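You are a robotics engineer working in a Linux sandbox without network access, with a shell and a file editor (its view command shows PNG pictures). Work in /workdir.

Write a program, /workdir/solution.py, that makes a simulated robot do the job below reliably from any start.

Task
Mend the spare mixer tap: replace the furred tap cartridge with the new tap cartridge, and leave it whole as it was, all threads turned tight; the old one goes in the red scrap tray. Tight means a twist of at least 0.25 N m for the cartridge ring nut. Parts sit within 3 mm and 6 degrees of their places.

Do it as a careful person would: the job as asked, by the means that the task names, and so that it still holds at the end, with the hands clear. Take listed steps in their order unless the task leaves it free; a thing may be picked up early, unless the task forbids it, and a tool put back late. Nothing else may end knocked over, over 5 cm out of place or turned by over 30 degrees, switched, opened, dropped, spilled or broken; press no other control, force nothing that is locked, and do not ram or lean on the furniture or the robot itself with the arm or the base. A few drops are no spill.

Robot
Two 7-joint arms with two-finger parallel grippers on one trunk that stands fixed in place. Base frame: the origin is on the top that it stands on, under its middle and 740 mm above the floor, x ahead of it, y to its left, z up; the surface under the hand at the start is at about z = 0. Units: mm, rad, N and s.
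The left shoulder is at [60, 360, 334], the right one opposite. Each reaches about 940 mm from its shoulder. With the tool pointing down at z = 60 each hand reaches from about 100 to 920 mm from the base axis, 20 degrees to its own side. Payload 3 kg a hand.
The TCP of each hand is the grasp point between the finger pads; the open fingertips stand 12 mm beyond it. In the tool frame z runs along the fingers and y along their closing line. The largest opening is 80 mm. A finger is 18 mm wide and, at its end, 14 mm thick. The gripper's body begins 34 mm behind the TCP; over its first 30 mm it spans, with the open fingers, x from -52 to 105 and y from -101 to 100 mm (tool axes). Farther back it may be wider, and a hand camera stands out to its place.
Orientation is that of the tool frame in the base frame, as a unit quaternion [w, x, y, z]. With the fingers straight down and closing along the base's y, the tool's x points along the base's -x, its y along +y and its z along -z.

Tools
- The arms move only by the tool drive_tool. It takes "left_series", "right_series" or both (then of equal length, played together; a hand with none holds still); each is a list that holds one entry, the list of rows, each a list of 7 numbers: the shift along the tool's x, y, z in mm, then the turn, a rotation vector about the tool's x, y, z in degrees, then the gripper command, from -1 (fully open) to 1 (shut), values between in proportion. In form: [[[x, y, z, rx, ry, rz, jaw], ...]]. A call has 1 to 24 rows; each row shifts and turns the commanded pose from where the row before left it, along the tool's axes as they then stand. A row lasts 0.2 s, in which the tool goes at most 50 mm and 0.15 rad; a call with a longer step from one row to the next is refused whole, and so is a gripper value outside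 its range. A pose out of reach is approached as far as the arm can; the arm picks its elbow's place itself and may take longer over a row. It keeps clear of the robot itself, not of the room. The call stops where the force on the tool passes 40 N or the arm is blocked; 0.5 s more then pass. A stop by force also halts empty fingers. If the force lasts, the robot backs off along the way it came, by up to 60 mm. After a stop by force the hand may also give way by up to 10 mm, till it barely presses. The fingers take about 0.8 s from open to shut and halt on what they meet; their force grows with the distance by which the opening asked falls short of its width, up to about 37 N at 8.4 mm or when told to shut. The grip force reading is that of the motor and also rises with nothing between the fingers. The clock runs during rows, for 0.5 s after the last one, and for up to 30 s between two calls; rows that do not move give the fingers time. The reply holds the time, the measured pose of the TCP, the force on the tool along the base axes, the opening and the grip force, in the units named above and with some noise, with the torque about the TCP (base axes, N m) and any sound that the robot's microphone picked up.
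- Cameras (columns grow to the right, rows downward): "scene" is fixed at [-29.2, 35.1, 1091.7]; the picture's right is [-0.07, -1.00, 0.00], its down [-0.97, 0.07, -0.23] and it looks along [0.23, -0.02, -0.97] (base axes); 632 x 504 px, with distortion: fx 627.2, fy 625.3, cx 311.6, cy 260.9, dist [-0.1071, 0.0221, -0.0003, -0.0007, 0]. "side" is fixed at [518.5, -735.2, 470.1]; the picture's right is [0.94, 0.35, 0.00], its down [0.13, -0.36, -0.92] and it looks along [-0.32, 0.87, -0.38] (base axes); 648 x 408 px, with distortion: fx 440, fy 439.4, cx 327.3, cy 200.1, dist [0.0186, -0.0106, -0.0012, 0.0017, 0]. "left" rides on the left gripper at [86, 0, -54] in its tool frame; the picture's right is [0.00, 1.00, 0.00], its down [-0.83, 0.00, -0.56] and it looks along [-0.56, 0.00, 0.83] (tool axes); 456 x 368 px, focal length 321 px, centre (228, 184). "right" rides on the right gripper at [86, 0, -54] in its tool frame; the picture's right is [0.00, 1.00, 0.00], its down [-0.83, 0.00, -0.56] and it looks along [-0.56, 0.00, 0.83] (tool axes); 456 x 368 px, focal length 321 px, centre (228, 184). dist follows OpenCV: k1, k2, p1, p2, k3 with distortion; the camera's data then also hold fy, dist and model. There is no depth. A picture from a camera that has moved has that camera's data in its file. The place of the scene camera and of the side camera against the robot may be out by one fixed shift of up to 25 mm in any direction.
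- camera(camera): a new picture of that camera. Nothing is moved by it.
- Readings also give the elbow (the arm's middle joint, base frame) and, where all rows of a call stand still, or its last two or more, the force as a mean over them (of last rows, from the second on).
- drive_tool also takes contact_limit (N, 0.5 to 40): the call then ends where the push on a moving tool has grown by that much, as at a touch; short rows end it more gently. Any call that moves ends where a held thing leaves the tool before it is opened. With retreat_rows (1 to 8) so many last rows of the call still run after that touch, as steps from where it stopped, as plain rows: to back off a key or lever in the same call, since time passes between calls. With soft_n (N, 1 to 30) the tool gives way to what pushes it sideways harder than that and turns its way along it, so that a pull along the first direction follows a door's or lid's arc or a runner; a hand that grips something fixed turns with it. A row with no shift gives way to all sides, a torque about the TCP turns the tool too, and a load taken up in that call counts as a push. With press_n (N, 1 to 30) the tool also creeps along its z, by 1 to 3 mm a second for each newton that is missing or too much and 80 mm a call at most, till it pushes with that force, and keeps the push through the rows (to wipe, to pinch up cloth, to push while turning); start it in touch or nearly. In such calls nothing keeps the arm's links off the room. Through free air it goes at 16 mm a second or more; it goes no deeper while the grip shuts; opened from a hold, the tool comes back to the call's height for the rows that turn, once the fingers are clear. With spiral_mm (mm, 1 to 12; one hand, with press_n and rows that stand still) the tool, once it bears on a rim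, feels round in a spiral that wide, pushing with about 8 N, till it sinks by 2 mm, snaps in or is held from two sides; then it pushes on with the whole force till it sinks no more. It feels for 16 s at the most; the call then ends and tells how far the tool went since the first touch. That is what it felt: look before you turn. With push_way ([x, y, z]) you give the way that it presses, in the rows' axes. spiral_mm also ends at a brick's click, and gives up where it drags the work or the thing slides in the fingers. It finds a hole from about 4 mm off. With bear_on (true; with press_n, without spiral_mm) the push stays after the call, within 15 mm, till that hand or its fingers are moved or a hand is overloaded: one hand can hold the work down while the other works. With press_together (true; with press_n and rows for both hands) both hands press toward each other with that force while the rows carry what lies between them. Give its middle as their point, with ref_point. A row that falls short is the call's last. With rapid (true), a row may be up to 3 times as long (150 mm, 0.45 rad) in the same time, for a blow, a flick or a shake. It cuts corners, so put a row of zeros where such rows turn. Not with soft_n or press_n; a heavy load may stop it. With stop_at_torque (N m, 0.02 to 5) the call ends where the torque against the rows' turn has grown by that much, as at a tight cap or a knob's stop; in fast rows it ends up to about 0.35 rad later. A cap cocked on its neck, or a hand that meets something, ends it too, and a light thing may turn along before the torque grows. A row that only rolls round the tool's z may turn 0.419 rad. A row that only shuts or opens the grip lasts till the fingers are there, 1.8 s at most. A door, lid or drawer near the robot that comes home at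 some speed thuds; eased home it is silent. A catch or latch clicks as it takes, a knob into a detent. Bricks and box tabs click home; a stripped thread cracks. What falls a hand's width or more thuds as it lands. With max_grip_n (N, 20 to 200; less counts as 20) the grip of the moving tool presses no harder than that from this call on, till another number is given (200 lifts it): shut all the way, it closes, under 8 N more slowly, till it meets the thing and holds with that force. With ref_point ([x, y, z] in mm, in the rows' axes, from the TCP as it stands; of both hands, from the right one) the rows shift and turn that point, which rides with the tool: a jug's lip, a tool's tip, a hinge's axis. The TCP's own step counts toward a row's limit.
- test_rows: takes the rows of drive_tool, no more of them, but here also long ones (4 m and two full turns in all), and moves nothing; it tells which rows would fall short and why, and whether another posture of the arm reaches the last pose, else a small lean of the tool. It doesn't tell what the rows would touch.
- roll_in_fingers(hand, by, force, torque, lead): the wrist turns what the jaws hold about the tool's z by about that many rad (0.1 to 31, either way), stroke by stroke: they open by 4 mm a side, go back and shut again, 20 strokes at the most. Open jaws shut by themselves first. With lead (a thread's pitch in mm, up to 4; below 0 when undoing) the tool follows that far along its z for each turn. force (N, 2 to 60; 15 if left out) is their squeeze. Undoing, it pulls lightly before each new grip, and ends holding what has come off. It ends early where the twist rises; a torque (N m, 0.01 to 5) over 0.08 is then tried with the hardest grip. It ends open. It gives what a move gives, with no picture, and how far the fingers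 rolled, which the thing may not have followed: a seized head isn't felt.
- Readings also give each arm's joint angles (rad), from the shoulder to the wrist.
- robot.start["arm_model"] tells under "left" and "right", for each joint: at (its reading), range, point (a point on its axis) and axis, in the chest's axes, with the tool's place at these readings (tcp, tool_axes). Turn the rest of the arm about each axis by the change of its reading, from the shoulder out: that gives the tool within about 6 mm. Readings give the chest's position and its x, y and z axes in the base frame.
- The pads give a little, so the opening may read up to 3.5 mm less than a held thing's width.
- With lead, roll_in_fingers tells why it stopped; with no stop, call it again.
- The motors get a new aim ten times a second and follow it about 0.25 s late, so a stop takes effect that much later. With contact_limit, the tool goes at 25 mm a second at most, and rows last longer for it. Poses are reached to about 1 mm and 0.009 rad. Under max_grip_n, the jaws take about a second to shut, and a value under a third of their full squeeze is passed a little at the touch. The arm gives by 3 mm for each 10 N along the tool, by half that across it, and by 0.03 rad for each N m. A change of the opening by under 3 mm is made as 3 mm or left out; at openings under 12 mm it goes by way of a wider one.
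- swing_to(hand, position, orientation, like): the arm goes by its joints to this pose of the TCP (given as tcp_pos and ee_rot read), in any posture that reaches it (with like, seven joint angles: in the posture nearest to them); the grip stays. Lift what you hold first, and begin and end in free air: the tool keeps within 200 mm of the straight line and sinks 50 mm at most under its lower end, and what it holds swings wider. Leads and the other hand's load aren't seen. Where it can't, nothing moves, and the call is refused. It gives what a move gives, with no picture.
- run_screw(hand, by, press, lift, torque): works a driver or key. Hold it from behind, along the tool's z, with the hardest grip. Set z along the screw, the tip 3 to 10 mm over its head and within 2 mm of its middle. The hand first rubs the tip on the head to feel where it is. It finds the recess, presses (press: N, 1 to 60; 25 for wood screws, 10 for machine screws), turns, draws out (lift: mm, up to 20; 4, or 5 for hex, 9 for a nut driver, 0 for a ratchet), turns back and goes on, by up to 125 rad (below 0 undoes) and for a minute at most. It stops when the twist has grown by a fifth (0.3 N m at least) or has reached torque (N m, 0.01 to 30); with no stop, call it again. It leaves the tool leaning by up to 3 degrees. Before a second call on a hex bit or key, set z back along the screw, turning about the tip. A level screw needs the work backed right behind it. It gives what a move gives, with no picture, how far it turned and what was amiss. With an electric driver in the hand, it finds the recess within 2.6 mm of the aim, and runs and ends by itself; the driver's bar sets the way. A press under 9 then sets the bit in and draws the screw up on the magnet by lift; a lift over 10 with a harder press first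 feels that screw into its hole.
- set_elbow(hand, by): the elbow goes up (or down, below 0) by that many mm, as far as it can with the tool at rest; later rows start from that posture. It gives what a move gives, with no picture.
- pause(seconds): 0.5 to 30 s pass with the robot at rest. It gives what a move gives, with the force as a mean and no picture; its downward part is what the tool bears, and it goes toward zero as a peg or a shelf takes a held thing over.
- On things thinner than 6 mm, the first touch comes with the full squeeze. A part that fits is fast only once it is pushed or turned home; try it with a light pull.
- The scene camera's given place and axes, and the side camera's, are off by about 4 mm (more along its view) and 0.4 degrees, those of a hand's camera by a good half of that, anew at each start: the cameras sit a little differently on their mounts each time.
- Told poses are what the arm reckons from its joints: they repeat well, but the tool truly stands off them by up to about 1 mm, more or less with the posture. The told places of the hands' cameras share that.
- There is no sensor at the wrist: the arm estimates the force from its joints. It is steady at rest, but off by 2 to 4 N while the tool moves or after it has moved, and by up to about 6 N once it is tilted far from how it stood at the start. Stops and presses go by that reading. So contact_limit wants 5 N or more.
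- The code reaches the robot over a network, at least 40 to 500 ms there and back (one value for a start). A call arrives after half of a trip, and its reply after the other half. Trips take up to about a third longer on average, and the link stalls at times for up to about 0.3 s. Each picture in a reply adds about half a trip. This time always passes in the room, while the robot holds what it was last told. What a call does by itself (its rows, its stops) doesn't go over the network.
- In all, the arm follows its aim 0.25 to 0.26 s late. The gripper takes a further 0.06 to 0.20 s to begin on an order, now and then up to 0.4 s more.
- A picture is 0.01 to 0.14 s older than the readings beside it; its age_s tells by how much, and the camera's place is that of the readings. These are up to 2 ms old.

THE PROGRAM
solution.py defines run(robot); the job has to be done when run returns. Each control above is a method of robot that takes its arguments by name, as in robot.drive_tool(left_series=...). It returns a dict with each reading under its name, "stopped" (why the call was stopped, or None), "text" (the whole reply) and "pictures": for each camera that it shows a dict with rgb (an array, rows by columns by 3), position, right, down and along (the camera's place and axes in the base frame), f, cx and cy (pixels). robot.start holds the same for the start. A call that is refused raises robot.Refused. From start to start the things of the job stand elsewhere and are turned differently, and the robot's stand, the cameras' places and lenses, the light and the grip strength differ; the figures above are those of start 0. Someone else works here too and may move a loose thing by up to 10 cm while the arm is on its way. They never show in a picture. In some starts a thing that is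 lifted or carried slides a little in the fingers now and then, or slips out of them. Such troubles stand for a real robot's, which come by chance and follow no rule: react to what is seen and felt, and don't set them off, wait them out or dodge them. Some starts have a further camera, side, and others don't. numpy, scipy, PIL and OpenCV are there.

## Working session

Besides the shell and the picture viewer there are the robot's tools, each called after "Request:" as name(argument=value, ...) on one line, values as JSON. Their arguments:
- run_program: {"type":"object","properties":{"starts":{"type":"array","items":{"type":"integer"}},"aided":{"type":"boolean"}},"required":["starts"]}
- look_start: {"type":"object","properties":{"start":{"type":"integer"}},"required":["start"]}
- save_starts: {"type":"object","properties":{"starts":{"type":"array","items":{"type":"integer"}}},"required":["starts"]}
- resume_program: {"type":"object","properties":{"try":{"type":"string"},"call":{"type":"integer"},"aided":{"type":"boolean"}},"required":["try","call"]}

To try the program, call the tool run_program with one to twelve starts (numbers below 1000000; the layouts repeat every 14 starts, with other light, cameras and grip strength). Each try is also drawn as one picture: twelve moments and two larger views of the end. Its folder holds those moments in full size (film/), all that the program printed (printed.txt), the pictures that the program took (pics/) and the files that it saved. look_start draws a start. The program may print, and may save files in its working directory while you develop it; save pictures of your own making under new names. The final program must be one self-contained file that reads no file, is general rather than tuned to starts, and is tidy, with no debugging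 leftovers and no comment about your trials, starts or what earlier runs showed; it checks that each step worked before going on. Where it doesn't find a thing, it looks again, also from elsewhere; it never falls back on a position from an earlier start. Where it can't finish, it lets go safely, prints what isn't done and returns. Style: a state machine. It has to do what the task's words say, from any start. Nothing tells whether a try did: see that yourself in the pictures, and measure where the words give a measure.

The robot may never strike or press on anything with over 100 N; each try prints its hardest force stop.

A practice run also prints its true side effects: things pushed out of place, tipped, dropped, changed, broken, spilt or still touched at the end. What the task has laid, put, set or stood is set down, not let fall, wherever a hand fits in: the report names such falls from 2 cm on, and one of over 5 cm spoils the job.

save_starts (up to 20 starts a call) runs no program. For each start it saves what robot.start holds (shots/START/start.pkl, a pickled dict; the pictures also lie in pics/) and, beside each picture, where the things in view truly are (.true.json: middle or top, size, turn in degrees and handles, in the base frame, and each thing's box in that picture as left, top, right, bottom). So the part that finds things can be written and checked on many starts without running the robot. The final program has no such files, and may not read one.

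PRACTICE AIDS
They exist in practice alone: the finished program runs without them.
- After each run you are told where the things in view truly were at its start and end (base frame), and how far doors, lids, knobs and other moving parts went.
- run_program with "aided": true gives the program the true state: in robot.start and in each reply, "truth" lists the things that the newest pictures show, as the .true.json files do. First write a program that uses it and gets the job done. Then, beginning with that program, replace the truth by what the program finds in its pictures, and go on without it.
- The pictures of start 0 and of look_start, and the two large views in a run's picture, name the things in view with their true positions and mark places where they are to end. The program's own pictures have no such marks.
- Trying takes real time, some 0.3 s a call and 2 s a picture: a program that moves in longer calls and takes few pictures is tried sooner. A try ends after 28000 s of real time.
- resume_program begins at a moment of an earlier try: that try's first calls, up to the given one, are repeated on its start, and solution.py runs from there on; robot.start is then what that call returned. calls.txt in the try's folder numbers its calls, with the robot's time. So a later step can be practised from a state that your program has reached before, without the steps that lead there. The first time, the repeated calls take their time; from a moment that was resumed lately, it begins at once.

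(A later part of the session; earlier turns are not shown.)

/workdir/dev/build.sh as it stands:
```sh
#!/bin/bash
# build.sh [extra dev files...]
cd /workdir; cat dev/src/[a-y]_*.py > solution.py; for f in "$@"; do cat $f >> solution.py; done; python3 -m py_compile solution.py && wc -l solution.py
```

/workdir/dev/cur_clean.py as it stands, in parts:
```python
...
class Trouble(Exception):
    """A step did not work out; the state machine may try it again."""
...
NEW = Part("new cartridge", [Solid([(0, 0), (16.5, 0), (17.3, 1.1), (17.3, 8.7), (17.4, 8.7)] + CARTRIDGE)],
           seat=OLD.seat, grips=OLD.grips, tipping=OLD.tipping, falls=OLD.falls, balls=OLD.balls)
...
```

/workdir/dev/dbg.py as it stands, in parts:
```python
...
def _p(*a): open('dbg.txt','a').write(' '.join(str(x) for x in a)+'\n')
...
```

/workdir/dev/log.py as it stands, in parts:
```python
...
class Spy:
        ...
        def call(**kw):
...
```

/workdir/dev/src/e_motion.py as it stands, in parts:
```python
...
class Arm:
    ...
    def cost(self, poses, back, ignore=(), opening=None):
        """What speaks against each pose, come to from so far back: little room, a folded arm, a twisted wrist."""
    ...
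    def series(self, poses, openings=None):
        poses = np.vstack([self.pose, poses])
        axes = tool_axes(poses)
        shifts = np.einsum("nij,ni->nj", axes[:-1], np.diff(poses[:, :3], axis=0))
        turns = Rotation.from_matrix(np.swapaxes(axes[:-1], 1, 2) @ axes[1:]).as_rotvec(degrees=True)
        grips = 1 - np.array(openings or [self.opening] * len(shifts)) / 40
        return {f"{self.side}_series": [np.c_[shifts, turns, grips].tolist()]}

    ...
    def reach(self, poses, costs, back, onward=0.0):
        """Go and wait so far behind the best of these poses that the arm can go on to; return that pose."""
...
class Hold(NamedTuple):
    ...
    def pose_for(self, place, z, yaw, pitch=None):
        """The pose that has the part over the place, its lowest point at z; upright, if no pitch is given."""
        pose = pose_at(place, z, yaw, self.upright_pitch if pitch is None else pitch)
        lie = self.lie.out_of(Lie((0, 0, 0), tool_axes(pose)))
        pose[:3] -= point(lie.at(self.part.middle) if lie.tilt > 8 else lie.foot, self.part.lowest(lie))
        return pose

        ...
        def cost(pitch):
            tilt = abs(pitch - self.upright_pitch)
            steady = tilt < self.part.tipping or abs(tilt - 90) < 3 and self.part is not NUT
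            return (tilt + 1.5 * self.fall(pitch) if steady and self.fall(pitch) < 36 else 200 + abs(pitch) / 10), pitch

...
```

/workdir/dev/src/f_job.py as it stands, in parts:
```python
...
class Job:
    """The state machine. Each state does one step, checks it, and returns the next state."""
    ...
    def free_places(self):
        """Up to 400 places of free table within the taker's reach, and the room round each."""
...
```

```bash
cd /workdir; cat > dev/exp_top.py <<'E'

# ---- dev only: topple the new cartridge on the bench, twice, before it is mounted
_mt=Job.mount; _done=[0]
def _top(J):
    arm=J.arm
    if J.part is NEW and _done[0]<2 and abs(J.hold.upright_pitch)<27 and arm is J.worker:
        _done[0]+=1; rng=np.random.default_rng(int(J.robot.start['pictures']['scene']['rgb'].sum())+_done[0])
        places,room=J.free_places(); places=places[np.argsort(-room)[:120]]
        P=np.array([J.hold.pose_for(p,rng.uniform(10,18),y,J.hold.upright_pitch+rng.choice([-1,1])*rng.uniform(38,46)) for p in places[rng.permutation(len(places))[:25]] for y in range(0,360,30)])
        pose=arm.reach(P,arm.cost(P,0)+rng.uniform(0,30,len(P)),0); _p('   DROPPED',pose)
        if pose is not None:
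            arm.call('drive_tool',**arm.series(np.array([arm.pose]*6),[arm.grip+4]*3+[0]*3)); raise Trouble('toppled on purpose')
    return _mt(J)
Job.mount=_top
E
dev/build.sh dev/log.py dev/dbg.py dev/exp_top.py
```

```text
2158 solution.py
```

Request:
run_program(starts=[365,375,407,389,360,362,366,368])

```text
start 365: the program ran to its end; ended at 931 s after 605 calls; force stops 0; side effects: none; picture: runs/133_start365/film.png
truly, at the start (base frame, mm): new tap cartridge middle [250.0, 476.0, 34.0], turned -90.0 degrees; cartridge ring nut middle [354.0, 339.0, 96.0], turned 135.0 degrees; mixer lever middle [377.0, 363.0, 129.0], turned 135.0 degrees; scrap dish top [162.0, 190.0, 4.0], turned 37.0 degrees; leaflet middle [380.0, 26.0, 133.0], turned -134.0 degrees
truly, at the end (base frame, mm): new tap cartridge middle [354.0, 339.0, 95.0], turned 34.0 degrees; cartridge ring nut middle [354.0, 339.0, 97.0], turned 127.0 degrees; mixer lever middle [377.0, 364.0, 129.0], turned 136.0 degrees; furred tap cartridge middle [167.0, 204.0, 38.0], turned 47.0 degrees; scrap dish top [162.0, 190.0, 4.0], turned 37.0 degrees; leaflet middle [380.0, 26.0, 133.0], turned -134.0 degrees; third socket switch middle [356.0, -434.0, 287.0], turned to -7.0 degrees (shut -7.0, open 7.0); fourth socket switch middle [335.0, -455.0, 287.0], turned to 7.0 degrees (shut -7.0, open 7.0)
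truly, parts that move: third socket switch turns from -7 (shut) to 7 (open) degrees: -7 at the start, -7 to -7 on the way, -7 at the end; fourth socket switch turns from -7 (shut) to 7 (open) degrees: 7 at the start, 7 to 7 on the way, 7 at the end; hobby tool box lid turns from 0 (shut) to 105 (open) degrees: -0 at the start, -0 to -0 on the way, -0 at the end
park: the part has slipped
Looking for the new cartridge.
Looking for the new cartridge.
mount: toppled on purpose
Looking for the new cartridge.
mount: toppled on purpose
Looking for the new cartridge.
Looking for the new cartridge.
mount: the part has slipped
Looking for the ring nut.
park: the part has slipped
Looking for the ring nut.
Looking for the ring nut.
The tap has its new cartridge, and the old one is in the scrap tray.

start 375: the program ran to its end; ended at 878 s after 554 calls; force stops 0; side effects: none; picture: runs/133_start375/film.png
truly, at the start (base frame, mm): new tap cartridge middle [280.0, 215.0, 34.0], turned -126.0 degrees; cartridge ring nut middle [354.0, 339.0, 96.0], turned 135.0 degrees; mixer lever middle [377.0, 363.0, 129.0], turned 135.0 degrees; scrap dish top [158.0, 157.0, 4.0], turned -112.0 degrees; leaflet middle [417.0, 32.0, 133.0], turned -151.0 degrees; hobby tool box lid middle [901.0, 287.0, 167.0], turned to -0.0 degrees (shut 0.0, open 105.0)
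truly, at the end (base frame, mm): new tap cartridge middle [353.0, 339.0, 95.0], turned -157.0 degrees; cartridge ring nut middle [354.0, 339.0, 96.0], turned -113.0 degrees; mixer lever middle [378.0, 363.0, 129.0], turned 135.0 degrees; furred tap cartridge middle [155.0, 165.0, 38.0], turned 72.0 degrees; scrap dish top [158.0, 157.0, 4.0], turned -112.0 degrees; third socket switch middle [356.0, -434.0, 287.0], turned to -7.0 degrees (shut -7.0, open 7.0); fourth socket switch middle [335.0, -455.0, 287.0], turned to 7.0 degrees (shut -7.0, open 7.0); leaflet middle [417.0, 32.0, 133.0], turned -151.0 degrees
truly, parts that move: hobby tool box lid turns from 0 (shut) to 105 (open) degrees: -0 at the start, -0 to -0 on the way, -0 at the end; third socket switch turns from -7 (shut) to 7 (open) degrees: -7 at the start, -7 to -7 on the way, -7 at the end; fourth socket switch turns from -7 (shut) to 7 (open) degrees: 7 at the start, 7 to 7 on the way, 7 at the end
Looking for the new cartridge.
mount: the part has slipped
Looking for the new cartridge.
Looking for the new cartridge.
mount: toppled on purpose
Looking for the new cartridge.
Looking for the new cartridge.
fetch: the part has slipped
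Looking for the lever.
The tap has its new cartridge, and the old one is in the scrap tray.

start 407: the program ran to its end; ended at 1155 s after 657 calls; force stops 0; side effects: none; picture: runs/133_start407/film.png
truly, at the start (base frame, mm): new tap cartridge middle [250.0, 476.0, 34.0], turned -90.0 degrees; cartridge ring nut middle [354.0, 339.0, 96.0], turned 135.0 degrees; mixer lever middle [377.0, 363.0, 129.0], turned 135.0 degrees; scrap dish top [162.0, 190.0, 4.0], turned 37.0 degrees; leaflet middle [380.0, 26.0, 133.0], turned -134.0 degrees
truly, at the end (base frame, mm): new tap cartridge middle [353.0, 339.0, 95.0], turned -106.0 degrees; cartridge ring nut middle [354.0, 339.0, 96.0], turned 9.0 degrees; mixer lever middle [377.0, 364.0, 129.0], turned 136.0 degrees; furred tap cartridge middle [161.0, 207.0, 38.0], turned 49.0 degrees; scrap dish top [162.0, 190.0, 4.0], turned 37.0 degrees; third socket switch middle [356.0, -434.0, 287.0], turned to -7.0 degrees (shut -7.0, open 7.0); fourth socket switch middle [335.0, -455.0, 287.0], turned to 7.0 degrees (shut -7.0, open 7.0); leaflet middle [380.0, 26.0, 133.0], turned -134.0 degrees
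truly, parts that move: third socket switch turns from -7 (shut) to 7 (open) degrees: -7 at the start, -7 to -7 on the way, -7 at the end; fourth socket switch turns from -7 (shut) to 7 (open) degrees: 7 at the start, 7 to 7 on the way, 7 at the end
park: the part has slipped
Looking for the lever.
park: the part has slipped
recover: the left arm was stopped: stopped in row 1 (left hand): the held thing left the tool; the commanded pose is now the measured one
Looking for the ring nut.
mount: toppled on purpose
Looking for the new cartridge.
Looking for the new cartridge.
mount: toppled on purpose
Looking for the new cartridge.
Looking for the new cartridge.
fetch: the part has slipped
Looking for the ring nut.
Looking for the ring nut.
Looking for the lever.
Looking for the lever.
Looking for the lever.
Looking for the lever.
The tap has its new cartridge, and the old one is in the scrap tray.

start 389: the program ran to its end; ended at 726 s after 499 calls; force stops 0; side effects: none; picture: runs/133_start389/film.png
truly, at the start (base frame, mm): new tap cartridge middle [280.0, 215.0, 34.0], turned -126.0 degrees; cartridge ring nut middle [354.0, 339.0, 96.0], turned 135.0 degrees; mixer lever middle [377.0, 363.0, 129.0], turned 135.0 degrees; scrap dish top [158.0, 157.0, 4.0], turned -112.0 degrees; leaflet middle [417.0, 32.0, 133.0], turned -151.0 degrees
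truly, at the end (base frame, mm): cartridge ring nut middle [354.0, 339.0, 96.0], turned -99.0 degrees; mixer lever middle [378.0, 363.0, 129.0], turned 135.0 degrees; furred tap cartridge middle [158.0, 165.0, 38.0], turned 74.0 degrees; scrap dish top [158.0, 157.0, 4.0], turned -112.0 degrees; third socket switch middle [356.0, -434.0, 287.0], turned to -7.0 degrees (shut -7.0, open 7.0); fourth socket switch middle [335.0, -455.0, 287.0], turned to 7.0 degrees (shut -7.0, open 7.0); leaflet middle [417.0, 32.0, 133.0], turned -151.0 degrees
truly, parts that move: third socket switch turns from -7 (shut) to 7 (open) degrees: -7 at the start, -7 to -7 on the way, -7 at the end; fourth socket switch turns from -7 (shut) to 7 (open) degrees: 7 at the start, 7 to 7 on the way, 7 at the end; hobby tool box lid turns from 0 (shut) to 105 (open) degrees: -0 at the start, -0 to -0 on the way, -0 at the end
mount: toppled on purpose
Looking for the new cartridge.
mount: toppled on purpose
Looking for the new cartridge.
Looking for the new cartridge.
The tap has its new cartridge, and the old one is in the scrap tray.

start 360: the program ran to its end; ended at 1085 s after 591 calls; force stops 0; side effects: none; picture: runs/133_start360/film.png
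truly, at the start (base frame, mm): new tap cartridge middle [190.0, 71.0, 34.0], turned 102.0 degrees; cartridge ring nut middle [260.0, 240.0, 96.0], turned 180.0 degrees; mixer lever middle [260.0, 274.0, 129.0], turned 180.0 degrees; scrap dish top [255.0, -260.0, 4.0], turned -90.0 degrees; leaflet middle [551.0, 40.0, 133.0], turned -93.0 degrees; hobby tool box lid middle [684.0, 590.0, 167.0], turned to -0.0 degrees (shut 0.0, open 105.0)
truly, at the end (base frame, mm): cartridge ring nut middle [260.0, 240.0, 96.0], turned -58.0 degrees; mixer lever middle [260.0, 274.0, 129.0], turned -180.0 degrees; furred tap cartridge middle [240.0, -267.0, 38.0], turned 140.0 degrees; scrap dish top [255.0, -260.0, 4.0], turned -90.0 degrees
truly, parts that move: hobby tool box lid turns from 0 (shut) to 105 (open) degrees: -0 at the start, -0 to -0 on the way, -0 at the end; fourth socket switch turns from -7 (shut) to 7 (open) degrees: 7 at the start, 7 to 7 on the way, 7 at the end; third socket switch turns from -7 (shut) to 7 (open) degrees: -7 at the start, -7 to -7 on the way, -7 at the end
mount: the part has slipped
recover: the right arm was stopped: stopped in row 1 (right hand): the held thing left the tool; the commanded pose is now the measured one
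Looking for the new cartridge.
park: the part has slipped
Looking for the new cartridge.
Looking for the new cartridge.
mount: toppled on purpose
Looking for the new cartridge.
Looking for the new cartridge.
mount: the part has slipped
Looking for the lever.
Looking for the lever.
The tap has its new cartridge, and the old one is in the scrap tray.

start 362: the program ran to its end; ended at 861 s after 528 calls; force stops 0; side effects: none; picture: runs/133_start362/film.png
truly, at the start (base frame, mm): new tap cartridge middle [206.0, 60.0, 34.0], turned -70.0 degrees; cartridge ring nut middle [210.0, 290.0, 96.0], turned -180.0 degrees; mixer lever middle [210.0, 324.0, 129.0], turned -180.0 degrees; scrap dish top [205.0, -210.0, 4.0], turned -90.0 degrees; leaflet middle [552.0, 187.0, 133.0], turned -91.0 degrees; hobby tool box lid middle [634.0, 640.0, 167.0], turned to -0.0 degrees (shut 0.0, open 105.0); fourth socket switch middle [759.0, -285.0, 287.0], turned to 7.0 degrees (shut -7.0, open 7.0)
truly, at the end (base frame, mm): new tap cartridge middle [210.0, 290.0, 95.0], turned 165.0 degrees; cartridge ring nut middle [210.0, 290.0, 96.0], turned -137.0 degrees; mixer lever middle [210.0, 324.0, 129.0], turned 180.0 degrees; furred tap cartridge middle [187.0, -222.0, 38.0], turned 89.0 degrees; scrap dish top [205.0, -210.0, 4.0], turned -90.0 degrees; fourth socket switch middle [759.0, -285.0, 287.0], turned to 7.0 degrees (shut -7.0, open 7.0); third socket switch middle [759.0, -255.0, 287.0], turned to -7.0 degrees (shut -7.0, open 7.0)
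truly, parts that move: hobby tool box lid turns from 0 (shut) to 105 (open) degrees: -0 at the start, -0 to -0 on the way, -0 at the end; fourth socket switch turns from -7 (shut) to 7 (open) degrees: 7 at the start, 7 to 7 on the way, 7 at the end; third socket switch turns from -7 (shut) to 7 (open) degrees: -7 at the start, -7 to -7 on the way, -7 at the end
Looking for the new cartridge.
mount: toppled on purpose
Looking for the new cartridge.
mount: toppled on purpose
Looking for the new cartridge.
The tap has its new cartridge, and the old one is in the scrap tray.

start 366: the program ran to its end; ended at 847 s after 553 calls; force stops 0; side effects: none; picture: runs/133_start366/film.png
truly, at the start (base frame, mm): new tap cartridge middle [336.0, 303.0, 34.0], turned -82.0 degrees; cartridge ring nut middle [210.0, 290.0, 96.0], turned -180.0 degrees; mixer lever middle [210.0, 324.0, 129.0], turned -180.0 degrees; scrap dish top [205.0, -210.0, 4.0], turned -90.0 degrees; leaflet middle [547.0, 103.0, 133.0], turned -82.0 degrees; third socket switch middle [759.0, -255.0, 287.0], turned to -7.0 degrees (shut -7.0, open 7.0); fourth socket switch middle [759.0, -285.0, 287.0], turned to 7.0 degrees (shut -7.0, open 7.0); hobby tool box lid middle [634.0, 640.0, 167.0], turned to -0.0 degrees (shut 0.0, open 105.0)
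truly, at the end (base frame, mm): new tap cartridge middle [210.0, 290.0, 95.0], turned 171.0 degrees; cartridge ring nut middle [210.0, 290.0, 96.0], turned -128.0 degrees; mixer lever middle [210.0, 324.0, 129.0], turned 180.0 degrees; furred tap cartridge middle [191.0, -226.0, 38.0], turned 119.0 degrees; scrap dish top [205.0, -210.0, 4.0], turned -90.0 degrees; fourth socket switch middle [759.0, -285.0, 287.0], turned to 7.0 degrees (shut -7.0, open 7.0); third socket switch middle [759.0, -255.0, 287.0], turned to -7.0 degrees (shut -7.0, open 7.0)
truly, parts that move: third socket switch turns from -7 (shut) to 7 (open) degrees: -7 at the start, -7 to -7 on the way, -7 at the end; fourth socket switch turns from -7 (shut) to 7 (open) degrees: 7 at the start, 7 to 7 on the way, 7 at the end; hobby tool box lid turns from 0 (shut) to 105 (open) degrees: -0 at the start, -0 to -0 on the way, -0 at the end
mount: toppled on purpose
Looking for the new cartridge.
mount: toppled on purpose
Looking for the new cartridge.
The tap has its new cartridge, and the old one is in the scrap tray.

start 368: the program ran to its end; ended at 879 s after 547 calls; force stops 0; side effects: none; picture: runs/133_start368/film.png
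truly, at the start (base frame, mm): new tap cartridge middle [216.0, 175.0, 34.0], turned -125.0 degrees; cartridge ring nut middle [210.0, 290.0, 96.0], turned 180.0 degrees; mixer lever middle [210.0, 324.0, 129.0], turned 180.0 degrees; scrap dish top [205.0, -210.0, 4.0], turned -90.0 degrees; leaflet middle [576.0, 159.0, 133.0], turned -79.0 degrees; third socket switch middle [758.0, -255.0, 287.0], turned to -7.0 degrees (shut -7.0, open 7.0); hobby tool box lid middle [634.0, 640.0, 167.0], turned to -0.0 degrees (shut 0.0, open 105.0); fourth socket switch middle [758.0, -285.0, 287.0], turned to 7.0 degrees (shut -7.0, open 7.0)
truly, at the end (base frame, mm): new tap cartridge middle [210.0, 290.0, 95.0], turned -94.0 degrees; cartridge ring nut middle [210.0, 290.0, 97.0], turned -130.0 degrees; mixer lever middle [210.0, 324.0, 129.0], turned 180.0 degrees; furred tap cartridge middle [192.0, -224.0, 38.0], turned 117.0 degrees; scrap dish top [205.0, -210.0, 4.0], turned -90.0 degrees; fourth socket switch middle [758.0, -285.0, 287.0], turned to 7.0 degrees (shut -7.0, open 7.0); third socket switch middle [758.0, -255.0, 287.0], turned to -7.0 degrees (shut -7.0, open 7.0)
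truly, parts that move: third socket switch turns from -7 (shut) to 7 (open) degrees: -7 at the start, -7 to -7 on the way, -7 at the end; hobby tool box lid turns from 0 (shut) to 105 (open) degrees: -0 at the start, -0 to -0 on the way, -0 at the end; fourth socket switch turns from -7 (shut) to 7 (open) degrees: 7 at the start, 7 to 7 on the way, 7 at the end
mount: toppled on purpose
Looking for the new cartridge.
mount: toppled on purpose
Looking for the new cartridge.
fetch: the part has slipped
Looking for the lever.
The tap has its new cartridge, and the old one is in the scrap tray.
```

```bash
cd /workdir; dev/build.sh
```

```text
2055 solution.py
```

```bash
cd /workdir; for s in 365 375 407 389 360 362 366 368; do echo "== $s"; awk '/MOUNT ring nut/{p=1;buf=""} p{buf=buf"\n"$0} /TIGHTEN/{if(p){print buf; exit}}' runs/133_start$s/dbg.txt | awk '/drive/{ if ($0 ~ / 10[0-9]\.[0-9]\]/) print } /see_on_tap|check_seat|PRINT/' | cut -c1-150 | head -8; done; echo; awk '/TIGHTEN/{p=1} p' runs/133_start407/dbg.txt | awk '/FETCH lever/{p=1} p' | grep -v "test\|set_e" | cut -c1-170 | head -120
```

```text
== 365
  485 drive l t735 [352.5 339.8 103.9] 1.1 0.2 F[-0.8  0.2 -1.3] Mz0.11 o48.8 g28 q3 -0.7  
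  486 drive l t736 [352.6 339.7 103.6] 1.1 0.1 F[-3.1  0.8 -0.3] Mz0.13 o48.8 g18 q3 -0.7  
  487 drive l t738 [352.6 339.7 103.5] 1.1 0.2 F[ 0.5  1.1 -0.5] Mz0.13 o74.7 g0 q3 -0.7  
  490 pic left ['check_seat', 'g'] 
    490 see_on_tap  [353.4 338.5  87.5] 45.5 share 0.52
    490 check_seat True  share 0.52
== 375
  408 drive l t640 [353.7 339.8 106.3] 11.1 0.3 F[0.9 1.6 0.9] Mz0.12 o48.8 g29 q3 0.7  
  409 drive l t641 [353.6 339.8 106.1] 11.1 0.3 F[0.9 1.6 0.9] Mz0.1 o48.9 g18 q3 0.7  
  410 drive l t643 [353.7 339.8 105.9] 11.0 0.3 F[0.9 1.6 1.4] Mz0.1 o74.9 g0 q3 0.7  
  413 pic left ['check_seat', 'g'] 
    413 see_on_tap  [353.9 340.1  87.5] 45.4 share 0.48
    413 check_seat True  share 0.48
== 407
  433 drive l t730 [352.5 339.2 106.5] 10.9 0.1 F[3.2 0.7 2.8] Mz0.07 o49.5 g32 q3 -0.8  
  434 drive l t732 [352.6 339.2 105.3] 10.9 -0.3 F[2.7 0.5 1.7] Mz-0.02 o49.5 g20 q3 -0.8  
  435 drive l t734 [352.5 339.2 105.1] 10.9 -0.3 F[1.5 0.1 1.6] Mz-0.01 o75.7 g0 q3 -0.8  
  438 pic left ['check_seat', 'g'] 
    438 see_on_tap  [352.  340.1  87.5] 45.3 share 0.46
    438 check_seat True  share 0.46
== 389
  371 drive l t514 [354.5 338.8 106.6] 11.0 0.4 F[1.4 0.2 0.2] Mz0.08 o49.0 g32 q3 0.8  
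  372 drive l t515 [354.5 338.8 106.5] 11.0 0.4 F[ 1.3 -0.   0.2] Mz0.08 o49.1 g20 q3 0.8  
  373 drive l t518 [354.5 338.8 106.4] 11.0 0.4 F[ 1.  -0.3  0.4] Mz0.08 o74.6 g0 q3 0.8  
  376 pic left ['check_seat', 'g'] 
    376 see_on_tap  [354.2 339.7  88. ] 45.4 share 0.47
    376 check_seat True  share 0.47
== 360
  412 drive r t750 [260.  240.4 105.8] 176.6 0.0 F[1.  0.4 0.1] Mz0.14 o49.1 g20 q3 2.5  
  413 drive r t752 [260.1 240.4 105.7] 176.6 0.0 F[1.3 0.4 0.5] Mz0.13 o75.1 g0 q3 2.5  
  416 pic right ['check_seat', 'g'] 
    416 see_on_tap  [260.6 240.   88. ] -270.0 share 0.44
    416 check_seat True  share 0.44
== 362
  381 drive r t618 [209.2 289.8 104.8] -167.7 -0.4 F[ 1.1  0.1 -0.2] Mz0.28 o48.9 g19 q3 0.3  
  382 drive r t619 [209.2 289.8 104.6] -167.7 -0.4 F[0.2 0.1 0.1] Mz0.28 o74.5 g0 q3 0.3  
  385 pic right ['check_seat', 'g'] 
    385 see_on_tap  [209.2 290.4  88. ] 90.0 share 0.45
    385 check_seat True  share 0.45
== 366
  379 drive r t575 [210.1 290.4 105.8] -167.9 -0.2 F[ 0.6 -2.3 -2.2] Mz0.01 o49.0 g19 q3 0.1  
  380 drive r t576 [210.  290.6 105.8] -167.9 -0.2 F[-0.2 -1.6 -1.7] Mz0.01 o75.3 g0 q3 0.1  
  383 pic right ['check_seat', 'g'] 
    383 see_on_tap  [209.1 290.4  89. ] -270.0 share 0.42
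    383 check_seat True  share 0.42
== 368
  370 drive r t590 [209.9 289.9 105.3] -168.2 -0.1 F[-0.5 -1.1  3.5] Mz0.08 o48.9 g40 q3 0.3  
  371 drive r t591 [209.9 289.9 105.1] -168.2 -0.1 F[-0.7 -1.1  3.7] Mz0.08 o49.1 g21 q3 0.3  
  375 pic right ['check_seat', 'g'] 
    375 see_on_tap  [209.6 289.5  89. ] 89.8 share 0.44
    375 check_seat True  share 0.44

515 t884 FETCH lever left
  516 drive l t886 [352.5 339.6 162. ] -1.6 0.0 F[2.4 2.4 1.5] Mz-0.14 o75.7 g0 q3 -0.7  
  521 drive l t891 [341.  481.9 108.7] -42.3 22.2 F[2.1 0.4 0.9] Mz-0.3 o75.7 g0 q3 -1.0  
  523 pic left ['see_again', 'g'] 
    523 see_again False lever [366.9 458.9  27.4] h68 t177 share 0.17
  524 drive l t893 [341.7 481.8 108.5] -42.2 22.0 F[2.9 0.4 0.5] Mz-0.35 o75.7 g0 q3 -0.9  
   PRINT Looking for the lever.
524 t893 SEARCH lever left
  525 drive l t895 [341.7 481.8 108.5] -42.2 22.0 F[2.9 0.4 0.5] Mz-0.35 o80.0 g0 q3 -0.9  
  527 drive l t897 [340.9 483.8 183.2] -45.1 -15.0 F[2.5 0.1 0.1] Mz-0.1 o80.0 g0 q3 0.5  
  529 pic left ['look_at', 'search'] 
    529 see_on_tap  none share 0.02
    529 guesses  [([368.0, 458.0, 0.0], 0), ([525.0, 486.0, 21.0], 90)] share 0.02
  530 drive l t904 [341.  484.  183.3] -45.2 -15.0 F[ 2.   0.7 -0.1] Mz0.07 o80.0 g0 q3 0.4  
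  532 drive l t907 [389.5 495.2 105.7] -120.4 14.8 F[2.4 0.9 1.2] Mz-0.06 o80.0 g0 q3 -0.1  
  533 pic left ['look_at', 'confirm'] 
    533 confirm  lever [367.8 460.9  27.4] h-202 t177 share 0.24
533 t907 FETCH lever left
  534 drive l t913 [389.2 495.3 105.6] -120.2 14.7 F[1.7 0.9 1. ] Mz-0.02 o75.7 g0 q3 -0.1  
  536 drive l t915 [369.3 495.6 109. ] -92.1 22.2 F[ 3.4 -0.3  0.9] Mz-0.31 o75.7 g0 q3 -0.1  
  537 pic left ['see_again', 'g'] 
    537 see_again True lever [366.4 463.6  27.4] h-200 t177 share 0.22
  538 drive l t919 [366.3 474.1  49.6] -90.4 21.7 F[ 1.7 -0.   0.2] Mz-0.16 o75.7 g0 q3 -0.1  
  539 pic left ['see_again', 'g'] 
    539 see_again True lever [366.4 463.6  27.4] h-200 t177 share 0.17
  540 drive l t921 [366.9 463.6  24.1] -90.4 21.7 F[ 2.7 -1.  -0.8] Mz-0.04 o75.7 g0 q3 -0.0  
  541 drive l t924 [366.7 463.6  23.9] -90.3 22.1 F[ 2.4 -0.8 -0.1] Mz-0.18 o41.7 g32 q3 -0.0  
  542 drive l t926 [366.3 480.2  63.8] -90.3 22.1 F[ 2.8  0.2 -0.7] Mz-0.33 o41.7 g32 q3 -0.1  
  543 pic left ['lift', 'fetch'] 
    543 see_held  [-1.3 -0.3 -3.2] up -158.9 share 0.07
543 t926 MOUNT lever left
543 t926 PARK lever left
  545 drive l t933 [341.5 536.3  78.1] 39.9 -69.5 F[3.3 0.7 0.3] Mz-0.22 o41.7 g32 q3 -0.4  
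  547 pic left ['touch_down', 'park'] 
    547 see_held  [-1.3 -0.3 -3.2] up -158.9 share 0.06
  548 drive l t938 [340.5 536.2  33.1] 39.8 -69.5 F[2.7 1.9 0.9] Mz-0.14 o41.0 g29 q3 -0.3  
  549 drive l t940 [340.6 537.1  33.1] 39.8 -69.1 F[2.9 1.6 0.7] Mz-0.04 o41.0 g20 q3 -0.3  
  550 drive l t941 [340.6 537.1  33. ] 39.8 -69.1 F[3.  1.5 1.6] Mz-0.06 o67.5 g0 q3 -0.3  
  551 drive l t942 [365.5 558.1  45.6] 39.8 -69.1 F[1.4 0.  1.9] Mz-0.27 o67.5 g0 q3 -0.3  
  552 drive l t944 [366.1 557.3 105.8] 39.8 -69.2 F[3.7 1.8 0.4] Mz-0.25 o67.5 g0 q3 -0.3  
   PRINT Looking for the lever.
552 t944 SEARCH lever left
  553 drive l t945 [365.6 557.3 105.6] 39.8 -69.2 F[4.  1.8 0.4] Mz-0.13 o80.0 g0 q3 -0.3  
  555 drive l t960 [316.2 557.4 105.4] 9.9 -69.2 F[2.9 0.7 0.9] Mz0.05 o80.0 g0 q3 -0.2  
    555 make_room True  
  557 drive l t964 [322.6 494.8 182.7] 75.0 -14.5 F[2.5 0.9 1.1] Mz-0.31 o80.0 g0 q3 -0.2  
  558 pic left ['look_at', 'search'] 
    558 guesses  [([337.0, 536.0, 27.0], 177), ([167.0, 609.0, 21.0], 90), ([497.0, 576.0, 21.0], 90)] share 0.26
  559 drive l t970 [322.8 494.9 182.7] 74.8 -14.6 F[2.6 0.8 1.1] Mz-0.32 o80.0 g0 q3 -0.2  
  561 drive l t973 [316.7 542.1 105.5] -15.4 0.2 F[ 0.2 -0.3  1.7] Mz-0.08 o80.0 g0 q3 -0.5  
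  562 pic left ['look_at', 'confirm'] 
    562 confirm  lever [336.6 536.4  27.4] h-177 t177 share 0.34
562 t973 FETCH lever left
  563 drive l t979 [316.5 542.1 105.6] -15.2 0.2 F[ 0.2 -0.4  1.6] Mz-0.08 o76.0 g0 q3 -0.5  
  565 drive l t982 [331.8 518.3 114.1] 73.6 12.2 F[1.8 0.2 0.9] Mz-0.06 o76.0 g0 q3 -0.3  
  566 drive l t984 [331.4 518.8 112.1] 72.9 12.2 F[ 1.9 -0.2  1.6] Mz-0.07 o76.0 g0 q3 -0.3  
  567 pic left ['see_again', 'g'] 
    567 see_again True lever [337.2 536.   27.4] h-181 t177 share 0.32
  568 drive l t988 [335.5 531.   50.5] 68.5 12.0 F[1.4 0.7 0. ] Mz0.03 o76.0 g0 q3 -1.1  
  569 pic left ['see_again', 'g'] 
    569 see_again True lever [336.8 535.8  27.4] h-179 t177 share 0.27
  570 drive l t991 [336.9 536.1  23.3] 70.2 11.8 F[ 1.4 -0.6  1.7] Mz-0.03 o76.0 g0 q3 -1.0  
  571 drive l t993 [336.8 536.   24.8] 70.5 11.9 F[-0.6 -0.   5.6] Mz0.04 o40.6 g32 q3 -1.0  
  572 drive l t996 [333.6 527.8  63. ] 70.5 11.9 F[1.5 0.2 0.2] Mz-0.13 o40.6 g32 q3 -1.1  
  573 pic left ['lift', 'fetch'] 
    573 see_held  [-0.3 -0.1 -2.6] up -169.2 share 0.06
573 t996 MOUNT lever left
573 t996 PARK lever left
  576 drive l t1003 [377.9 546.8  84.3] 20.0 -77.3 F[2.9 2.7 0.2] Mz0.14 o40.6 g32 q3 0.2  
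  577 pic left ['touch_down', 'park'] 
    577 see_held  [-0.3 -0.1 -2.6] up -169.2 share 0.21
  578 drive l t1007 [378.1 546.5  44.2] 20.0 -77.1 F[3.1 1.8 1.3] Mz0.22 o40.6 g32 q3 0.2  
  579 drive l t1008 [378.1 546.4  43.9] 19.6 -77.1 F[3.4 2.1 1.2] Mz0.2 o40.6 g20 q3 0.2  
  580 drive l t1010 [378.3 546.5  43.8] 19.5 -77.2 F[3.1 2.  1.8] Mz-0.02 o66.7 g0 q3 0.2  
  581 drive l t1011 [410.1 557.7  52. ] 19.5 -77.1 F[3.  1.4 1.6] Mz0.06 o66.7 g0 q3 0.2  
  582 drive l t1013 [409.8 558.2 105.2] 19.5 -77.2 F[2.4 1.6 1.3] Mz-0.01 o66.7 g0 q3 0.2  
   PRINT Looking for the lever.
582 t1013 SEARCH lever left
  583 drive l t1014 [409.8 558.2 105.1] 19.5 -77.2 F[2.4 1.6 1.4] Mz0.0 o80.0 g0 q3 0.2  
  585 drive l t1031 [409.7 558.3 105.7] 19.6 0.1 F[ 1.2 -0.4 -0.4] Mz-0.03 o80.0 g0 q3 0.2  
    585 make_room True  
  587 drive l t1033 [342.4 515.9 183.5] 44.8 -14.7 F[ 3.3 -0.6  0.5] Mz-0.22 o80.0 g0 q3 0.3  
  588 pic left ['look_at', 'search'] 
    588 guesses  [([388.0, 545.0, 21.0], 90), ([388.0, 545.0, 21.0], 90), ([249.0, 698.0, 21.0], 90)] share 0.24
  589 drive l t1041 [342.3 516.2 183.2] 44.7 -14.9 F[ 3.3 -0.6  0.4] Mz-0.2 o80.0 g0 q3 0.3  
  591 drive l t1044 [374.5 543.  105.2] -45.4 -15.0 F[ 1.6 -1.1  0.2] Mz-0.06 o80.0 g0 q3 0.2  
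  592 pic left ['look_at', 'confirm'] 
    592 confirm  lever [388.9 545.6  20.7] h-169 t90 share 0.22
592 t1044 FETCH lever left
  593 drive l t1050 [374.5 542.9 105.3] -45.3 -15.0 F[ 1.7 -1.2  0.2] Mz-0.07 o76.0 g0 q3 0.2  
  595 drive l t1052 [368.3 542.2 104.2] 10.5 12.2 F[1.  1.  0.7] Mz-0.1 o76.0 g0 q3 0.2  
  596 drive l t1054 [367.5 541.4 102.5] 10.9 11.7 F[0.6 1.2 0.8] Mz-0.14 o76.0 g0 q3 0.2  
  597 pic left ['see_again', 'g'] 
    597 see_again True lever [388.7 545.5  20.7] h-170 t90 share 0.35
  598 drive l t1057 [379.2 542.8  47.3] 9.8 11.6 F[ 1.  -0.8  1.3] Mz-0.03 o76.0 g0 q3 0.5  
  599 drive l t1058 [378.8 544.1  48.6] 9.9 12.1 F[ 1.7 -0.4  0.5] Mz-0.12 o76.0 g0 q3 0.5  
  600 pic left ['see_again', 'g'] 
    600 see_again True lever [388.7 545.1  20.7] h-171 t90 share 0.38
  601 drive l t1061 [384.6 544.9  21.6] 8.7 12.0 F[1.6 1.2 1.3] Mz0.01 o76.0 g0 q3 0.2  
  602 drive l t1062 [384.3 544.1  20.1] 8.9 12.0 F[1.1 1.5 1.3] Mz0.0 o76.0 g0 q3 0.2  
  603 drive l t1063 [385.  544.6  21.2] 8.9 12.0 F[1.5 1.3 1.1] Mz0.01 o76.0 g0 q3 0.2  
  604 drive l t1066 [384.9 544.1  20.9] 8.6 12.3 F[1.5 1.8 1.3] Mz-0.19 o41.0 g31 q3 0.2  
  605 drive l t1068 [376.6 543.7  61.6] 8.7 12.4 F[1.6 2.2 0.3] Mz-0.11 o41.0 g31 q3 0.6  
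  606 pic left ['lift', 'fetch'] 
    606 see_held  [-3.8  0.4  1.4] up -77.7 share 0.11
606 t1068 MOUNT lever left
606 t1068 PARK lever left
  609 drive l t1074 [409.5 600.9  54.3] 0.1 -48.7 F[ 1.2  0.9 -0.7] Mz0.15 o41.0 g31 q3 -0.5  
  611 pic left ['touch_down', 'park'] 
    611 see_held  [-3.8  0.4  1.8] up -77.7 share 0.14
  612 drive l t1080 [409.5 601.3  16.2] -0.2 -48.8 F[ 2.8  1.6 -1.4] Mz0.28 o41.0 g31 q3 -0.4  
  613 drive l t1081 [409.4 601.3  16. ] -0.2 -48.8 F[ 2.8  1.6 -1.4] Mz0.26 o41.3 g20 q3 -0.4  
  614 drive l t1083 [409.8 601.4  15.5] -0.2 -48.8 F[ 2.6  1.8 -0.6] Mz0.2 o67.1 g0 q3 -0.4  
  615 drive l t1084 [435.6 601.   39.5] -0.2 -48.7 F[2.5 1.  0.7] Mz0.05 o67.1 g0 q3 -0.4  
  616 drive l t1086 [435.3 601.6 104.8] -0.2 -48.8 F[2.7 0.5 0.3] Mz0.02 o67.1 g0 q3 -0.4  
   PRINT Looking for the lever.
616 t1086 SEARCH lever left
  617 drive l t1087 [435.3 601.6 104.6] -0.2 -48.8 F[2.8 0.5 0.3] Mz-0.01 o80.0 g0 q3 -0.4  
  619 drive l t1090 [364.2 533.7 167.5] 60.1 0.1 F[1.7 0.7 1.1] Mz-0.05 o80.0 g0 q3 -0.4  
  620 pic left ['look_at', 'search'] 
```

```bash
cd /workdir; dev/build.sh; diff <(cat dev/src_v108/[a-y]_*.py) solution.py; python3 -m pyflakes solution.py 2>&1 | head; grep -n "open(\|pickle\|truth\|import os" solution.py; rm -rf dev/src_v134; cp -r dev/src dev/src_v134; cp solution.py dev/final_134.py
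```

```text
2055 solution.py
611a612
> PARKING_YAWS = np.arange(0, 360, 20.0)
1079a1081,1084
>     def poses_down(self, pitch):
>         """The poses at this pitch that put the part down at the origin, one for each of the PARKING_YAWS."""
>         return [self.pose_for((0, 0), self.fall(pitch), yaw, pitch) for yaw in PARKING_YAWS]
> 
1314,1316c1319,1323
<         poses, costs = self.free_spots()
<         pose = arm.reach(raised(poses, CARRY_HEIGHT), costs, 0, onward=-CARRY_HEIGHT - 4)
<         if pose is None:
---
>         for pitch in (self.hold.best_pitch()[0], arm.pose[4]):      # stood up, or else the way it is held
>             poses, costs = self.free_spots(pitch)
>             if arm.reach(raised(poses, CARRY_HEIGHT), costs, 0, onward=-CARRY_HEIGHT - 4) is not None:
>                 break
>         else:
1366a1374,1375
>         # A nut that catches its thread in a firm grip jolts the arm, so it is left to slide the last of the way.
>         aimed, enough = home + np.array((3, 5.5) if part is NUT else (-1, 3.5))
1373,1374c1382,1383
<             arm.lower(self.hold.pose_for(aim, home - 1, pose[3]))
<             if part is LEVER and self.held().foot[2] > home + 3.5:
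---
>             arm.lower(self.hold.pose_for(aim, aimed, pose[3]))
>             if part is LEVER and self.held().foot[2] > enough:
1376c1385
<             if self.held().foot[2] < home + 3.5:
---
>             if self.held().foot[2] < enough:
1383c1392,1393
<         arm.press({NEW: 26, NUT: 7, LEVER: 33}[part], 5)
---
>         if part is not NUT:
>             arm.press(26 if part is NEW else 33, 5)
1795c1805
<         options = []
---
>         options, places = [], self.free_places()[0][::2] if part is NEW and lie.tilt > 60 else None
1808a1819,1820
>             if places is not None and cost < 180:
>                 cost += 100 / max(self.places_with_room(hold, places), 1)
1811a1824,1828
>     def places_with_room(self, hold, places):
>         """At how many of these places the worker has room to put a part down that it holds so."""
>         poses = places[:, None] @ np.eye(3, 5) + hold.poses_down(hold.best_pitch()[0])
>         return (self.worker.clearance(poses, ["arms"], 70.0) > Arm.TIGHT).any(axis=1).sum()
> 
1841,1845c1858,1860
<     def free_spots(self):
<         """Poses that set the held part down as upright as can be, on free table where it can be taken again."""
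<         arm, part = self.arm, self.part
<         pitch, _ = self.hold.best_pitch()
<         fall = self.hold.fall(pitch)
---
>     def free_spots(self, pitch):
>         """Poses at this pitch that set the held part down on free table, so that it can well be taken again."""
>         arm, hold = self.arm, self.hold
1847,1848c1862,1863
<         wanted = 45 if abs(pitch - self.hold.upright_pitch) < 8 else 90
<         costs = apart(places, self.tap.foot) / 12 - np.minimum(room, wanted) / 2
---
>         wanted = 45 if abs(pitch - hold.upright_pitch) < 8 else 90
>         costs = apart(places, self.tap.foot) / 12 - np.minimum(room, wanted) / 2 + 25 * self.losses_at(places, 40)
1850,1856c1865,1868
<         yaws = np.arange(0, 360, 20.0)
<         shifts = places[:, None] @ np.eye(3, 5)
<         poses = shifts + [self.hold.pose_for((0, 0), fall, yaw, pitch) for yaw in yaws]
<         again = shifts + poses_over((0, 0), part.grip, yaws)
<         if part is LEVER:
<             turn = LEVER_TURNS[self.lever_costs.argmin()]
<             again[..., 3] += self.hold.lie.out_of(Lie.of_tool(pose_at((0, 0), 0, 0, pitch))).heading + turn
---
>         poses = places[:, None] @ np.eye(3, 5) + hold.poses_down(pitch)
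>         twisting = abs(arm.polar(poses)[..., 3] - arm.polar(arm.pose)[3]) / 30
>         costs = costs[:, None] + twisting + arm.cost(poses, 35, opening=70.0)
>         lie, usable = hold.lie.out_of(Lie.of_tool(hold.pose_for((0, 0), 0, 0, pitch))), np.isfinite(costs).any(axis=1)
1858c1870
<         regrasp = self.taker().cost(again, HOVER, ["arms"] * (arm is not self.taker()), 80.0)
---
>         costs[usable] += self.retaking_costs(lie, places[usable])
1860,1862d1871
<         regrasp = regrasp if part is LEVER else regrasp.min(axis=1, keepdims=True)
<         twisting = abs(arm.polar(poses)[..., 3] - arm.polar(arm.pose)[3]) / 30
<         costs = costs[:, None] + twisting + np.minimum(regrasp, 200) + arm.cost(poses, 35, opening=70.0)
1864a1874,1891
> 
>     def retaking_costs(self, lie, places):
>         """What speaks against taking the part up again from this lie, moved to each place and turned by each yaw."""
>         part, taker = self.part, self.taker()
>         lying = part is NEW and lie.tilt > 60 and self.grasps(part, lie)
>         if lying:
>             grasps, _, against = lying
>             righting = [index for index in np.argsort(against) if against[index] < 180]
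>             options = {tuple(grasps[index, 3:]): (grasps[index], against[index]) for index in righting[::-1]}.values()
>         else:
>             turn = lie.heading + LEVER_TURNS[self.lever_costs.argmin()] if part is LEVER else 0
>             options = [(pose_at((0, 0), part.grip, turn), 0)]
>         costs, ignore = np.full((len(places), 1), 200.0), ["arms"] * (self.arm is not taker)
>         shifts, back = places[:, None] @ np.eye(3, 5), max(HOVER, HAND_HEIGHT - lie.at(part.middle)[2])
>         for grasp, cost in options:
>             poses = [np.r_[Lie.standing((0, 0), 0, yaw).at(grasp[:3]), grasp[3:] + (yaw, 0)] for yaw in PARKING_YAWS]
>             costs = np.minimum(costs, cost + taker.cost(shifts + poses, back, ignore, 80.0))
>         return costs if lying or part is LEVER else costs.min(axis=1, keepdims=True)
python3.13: No module named pyflakes
```

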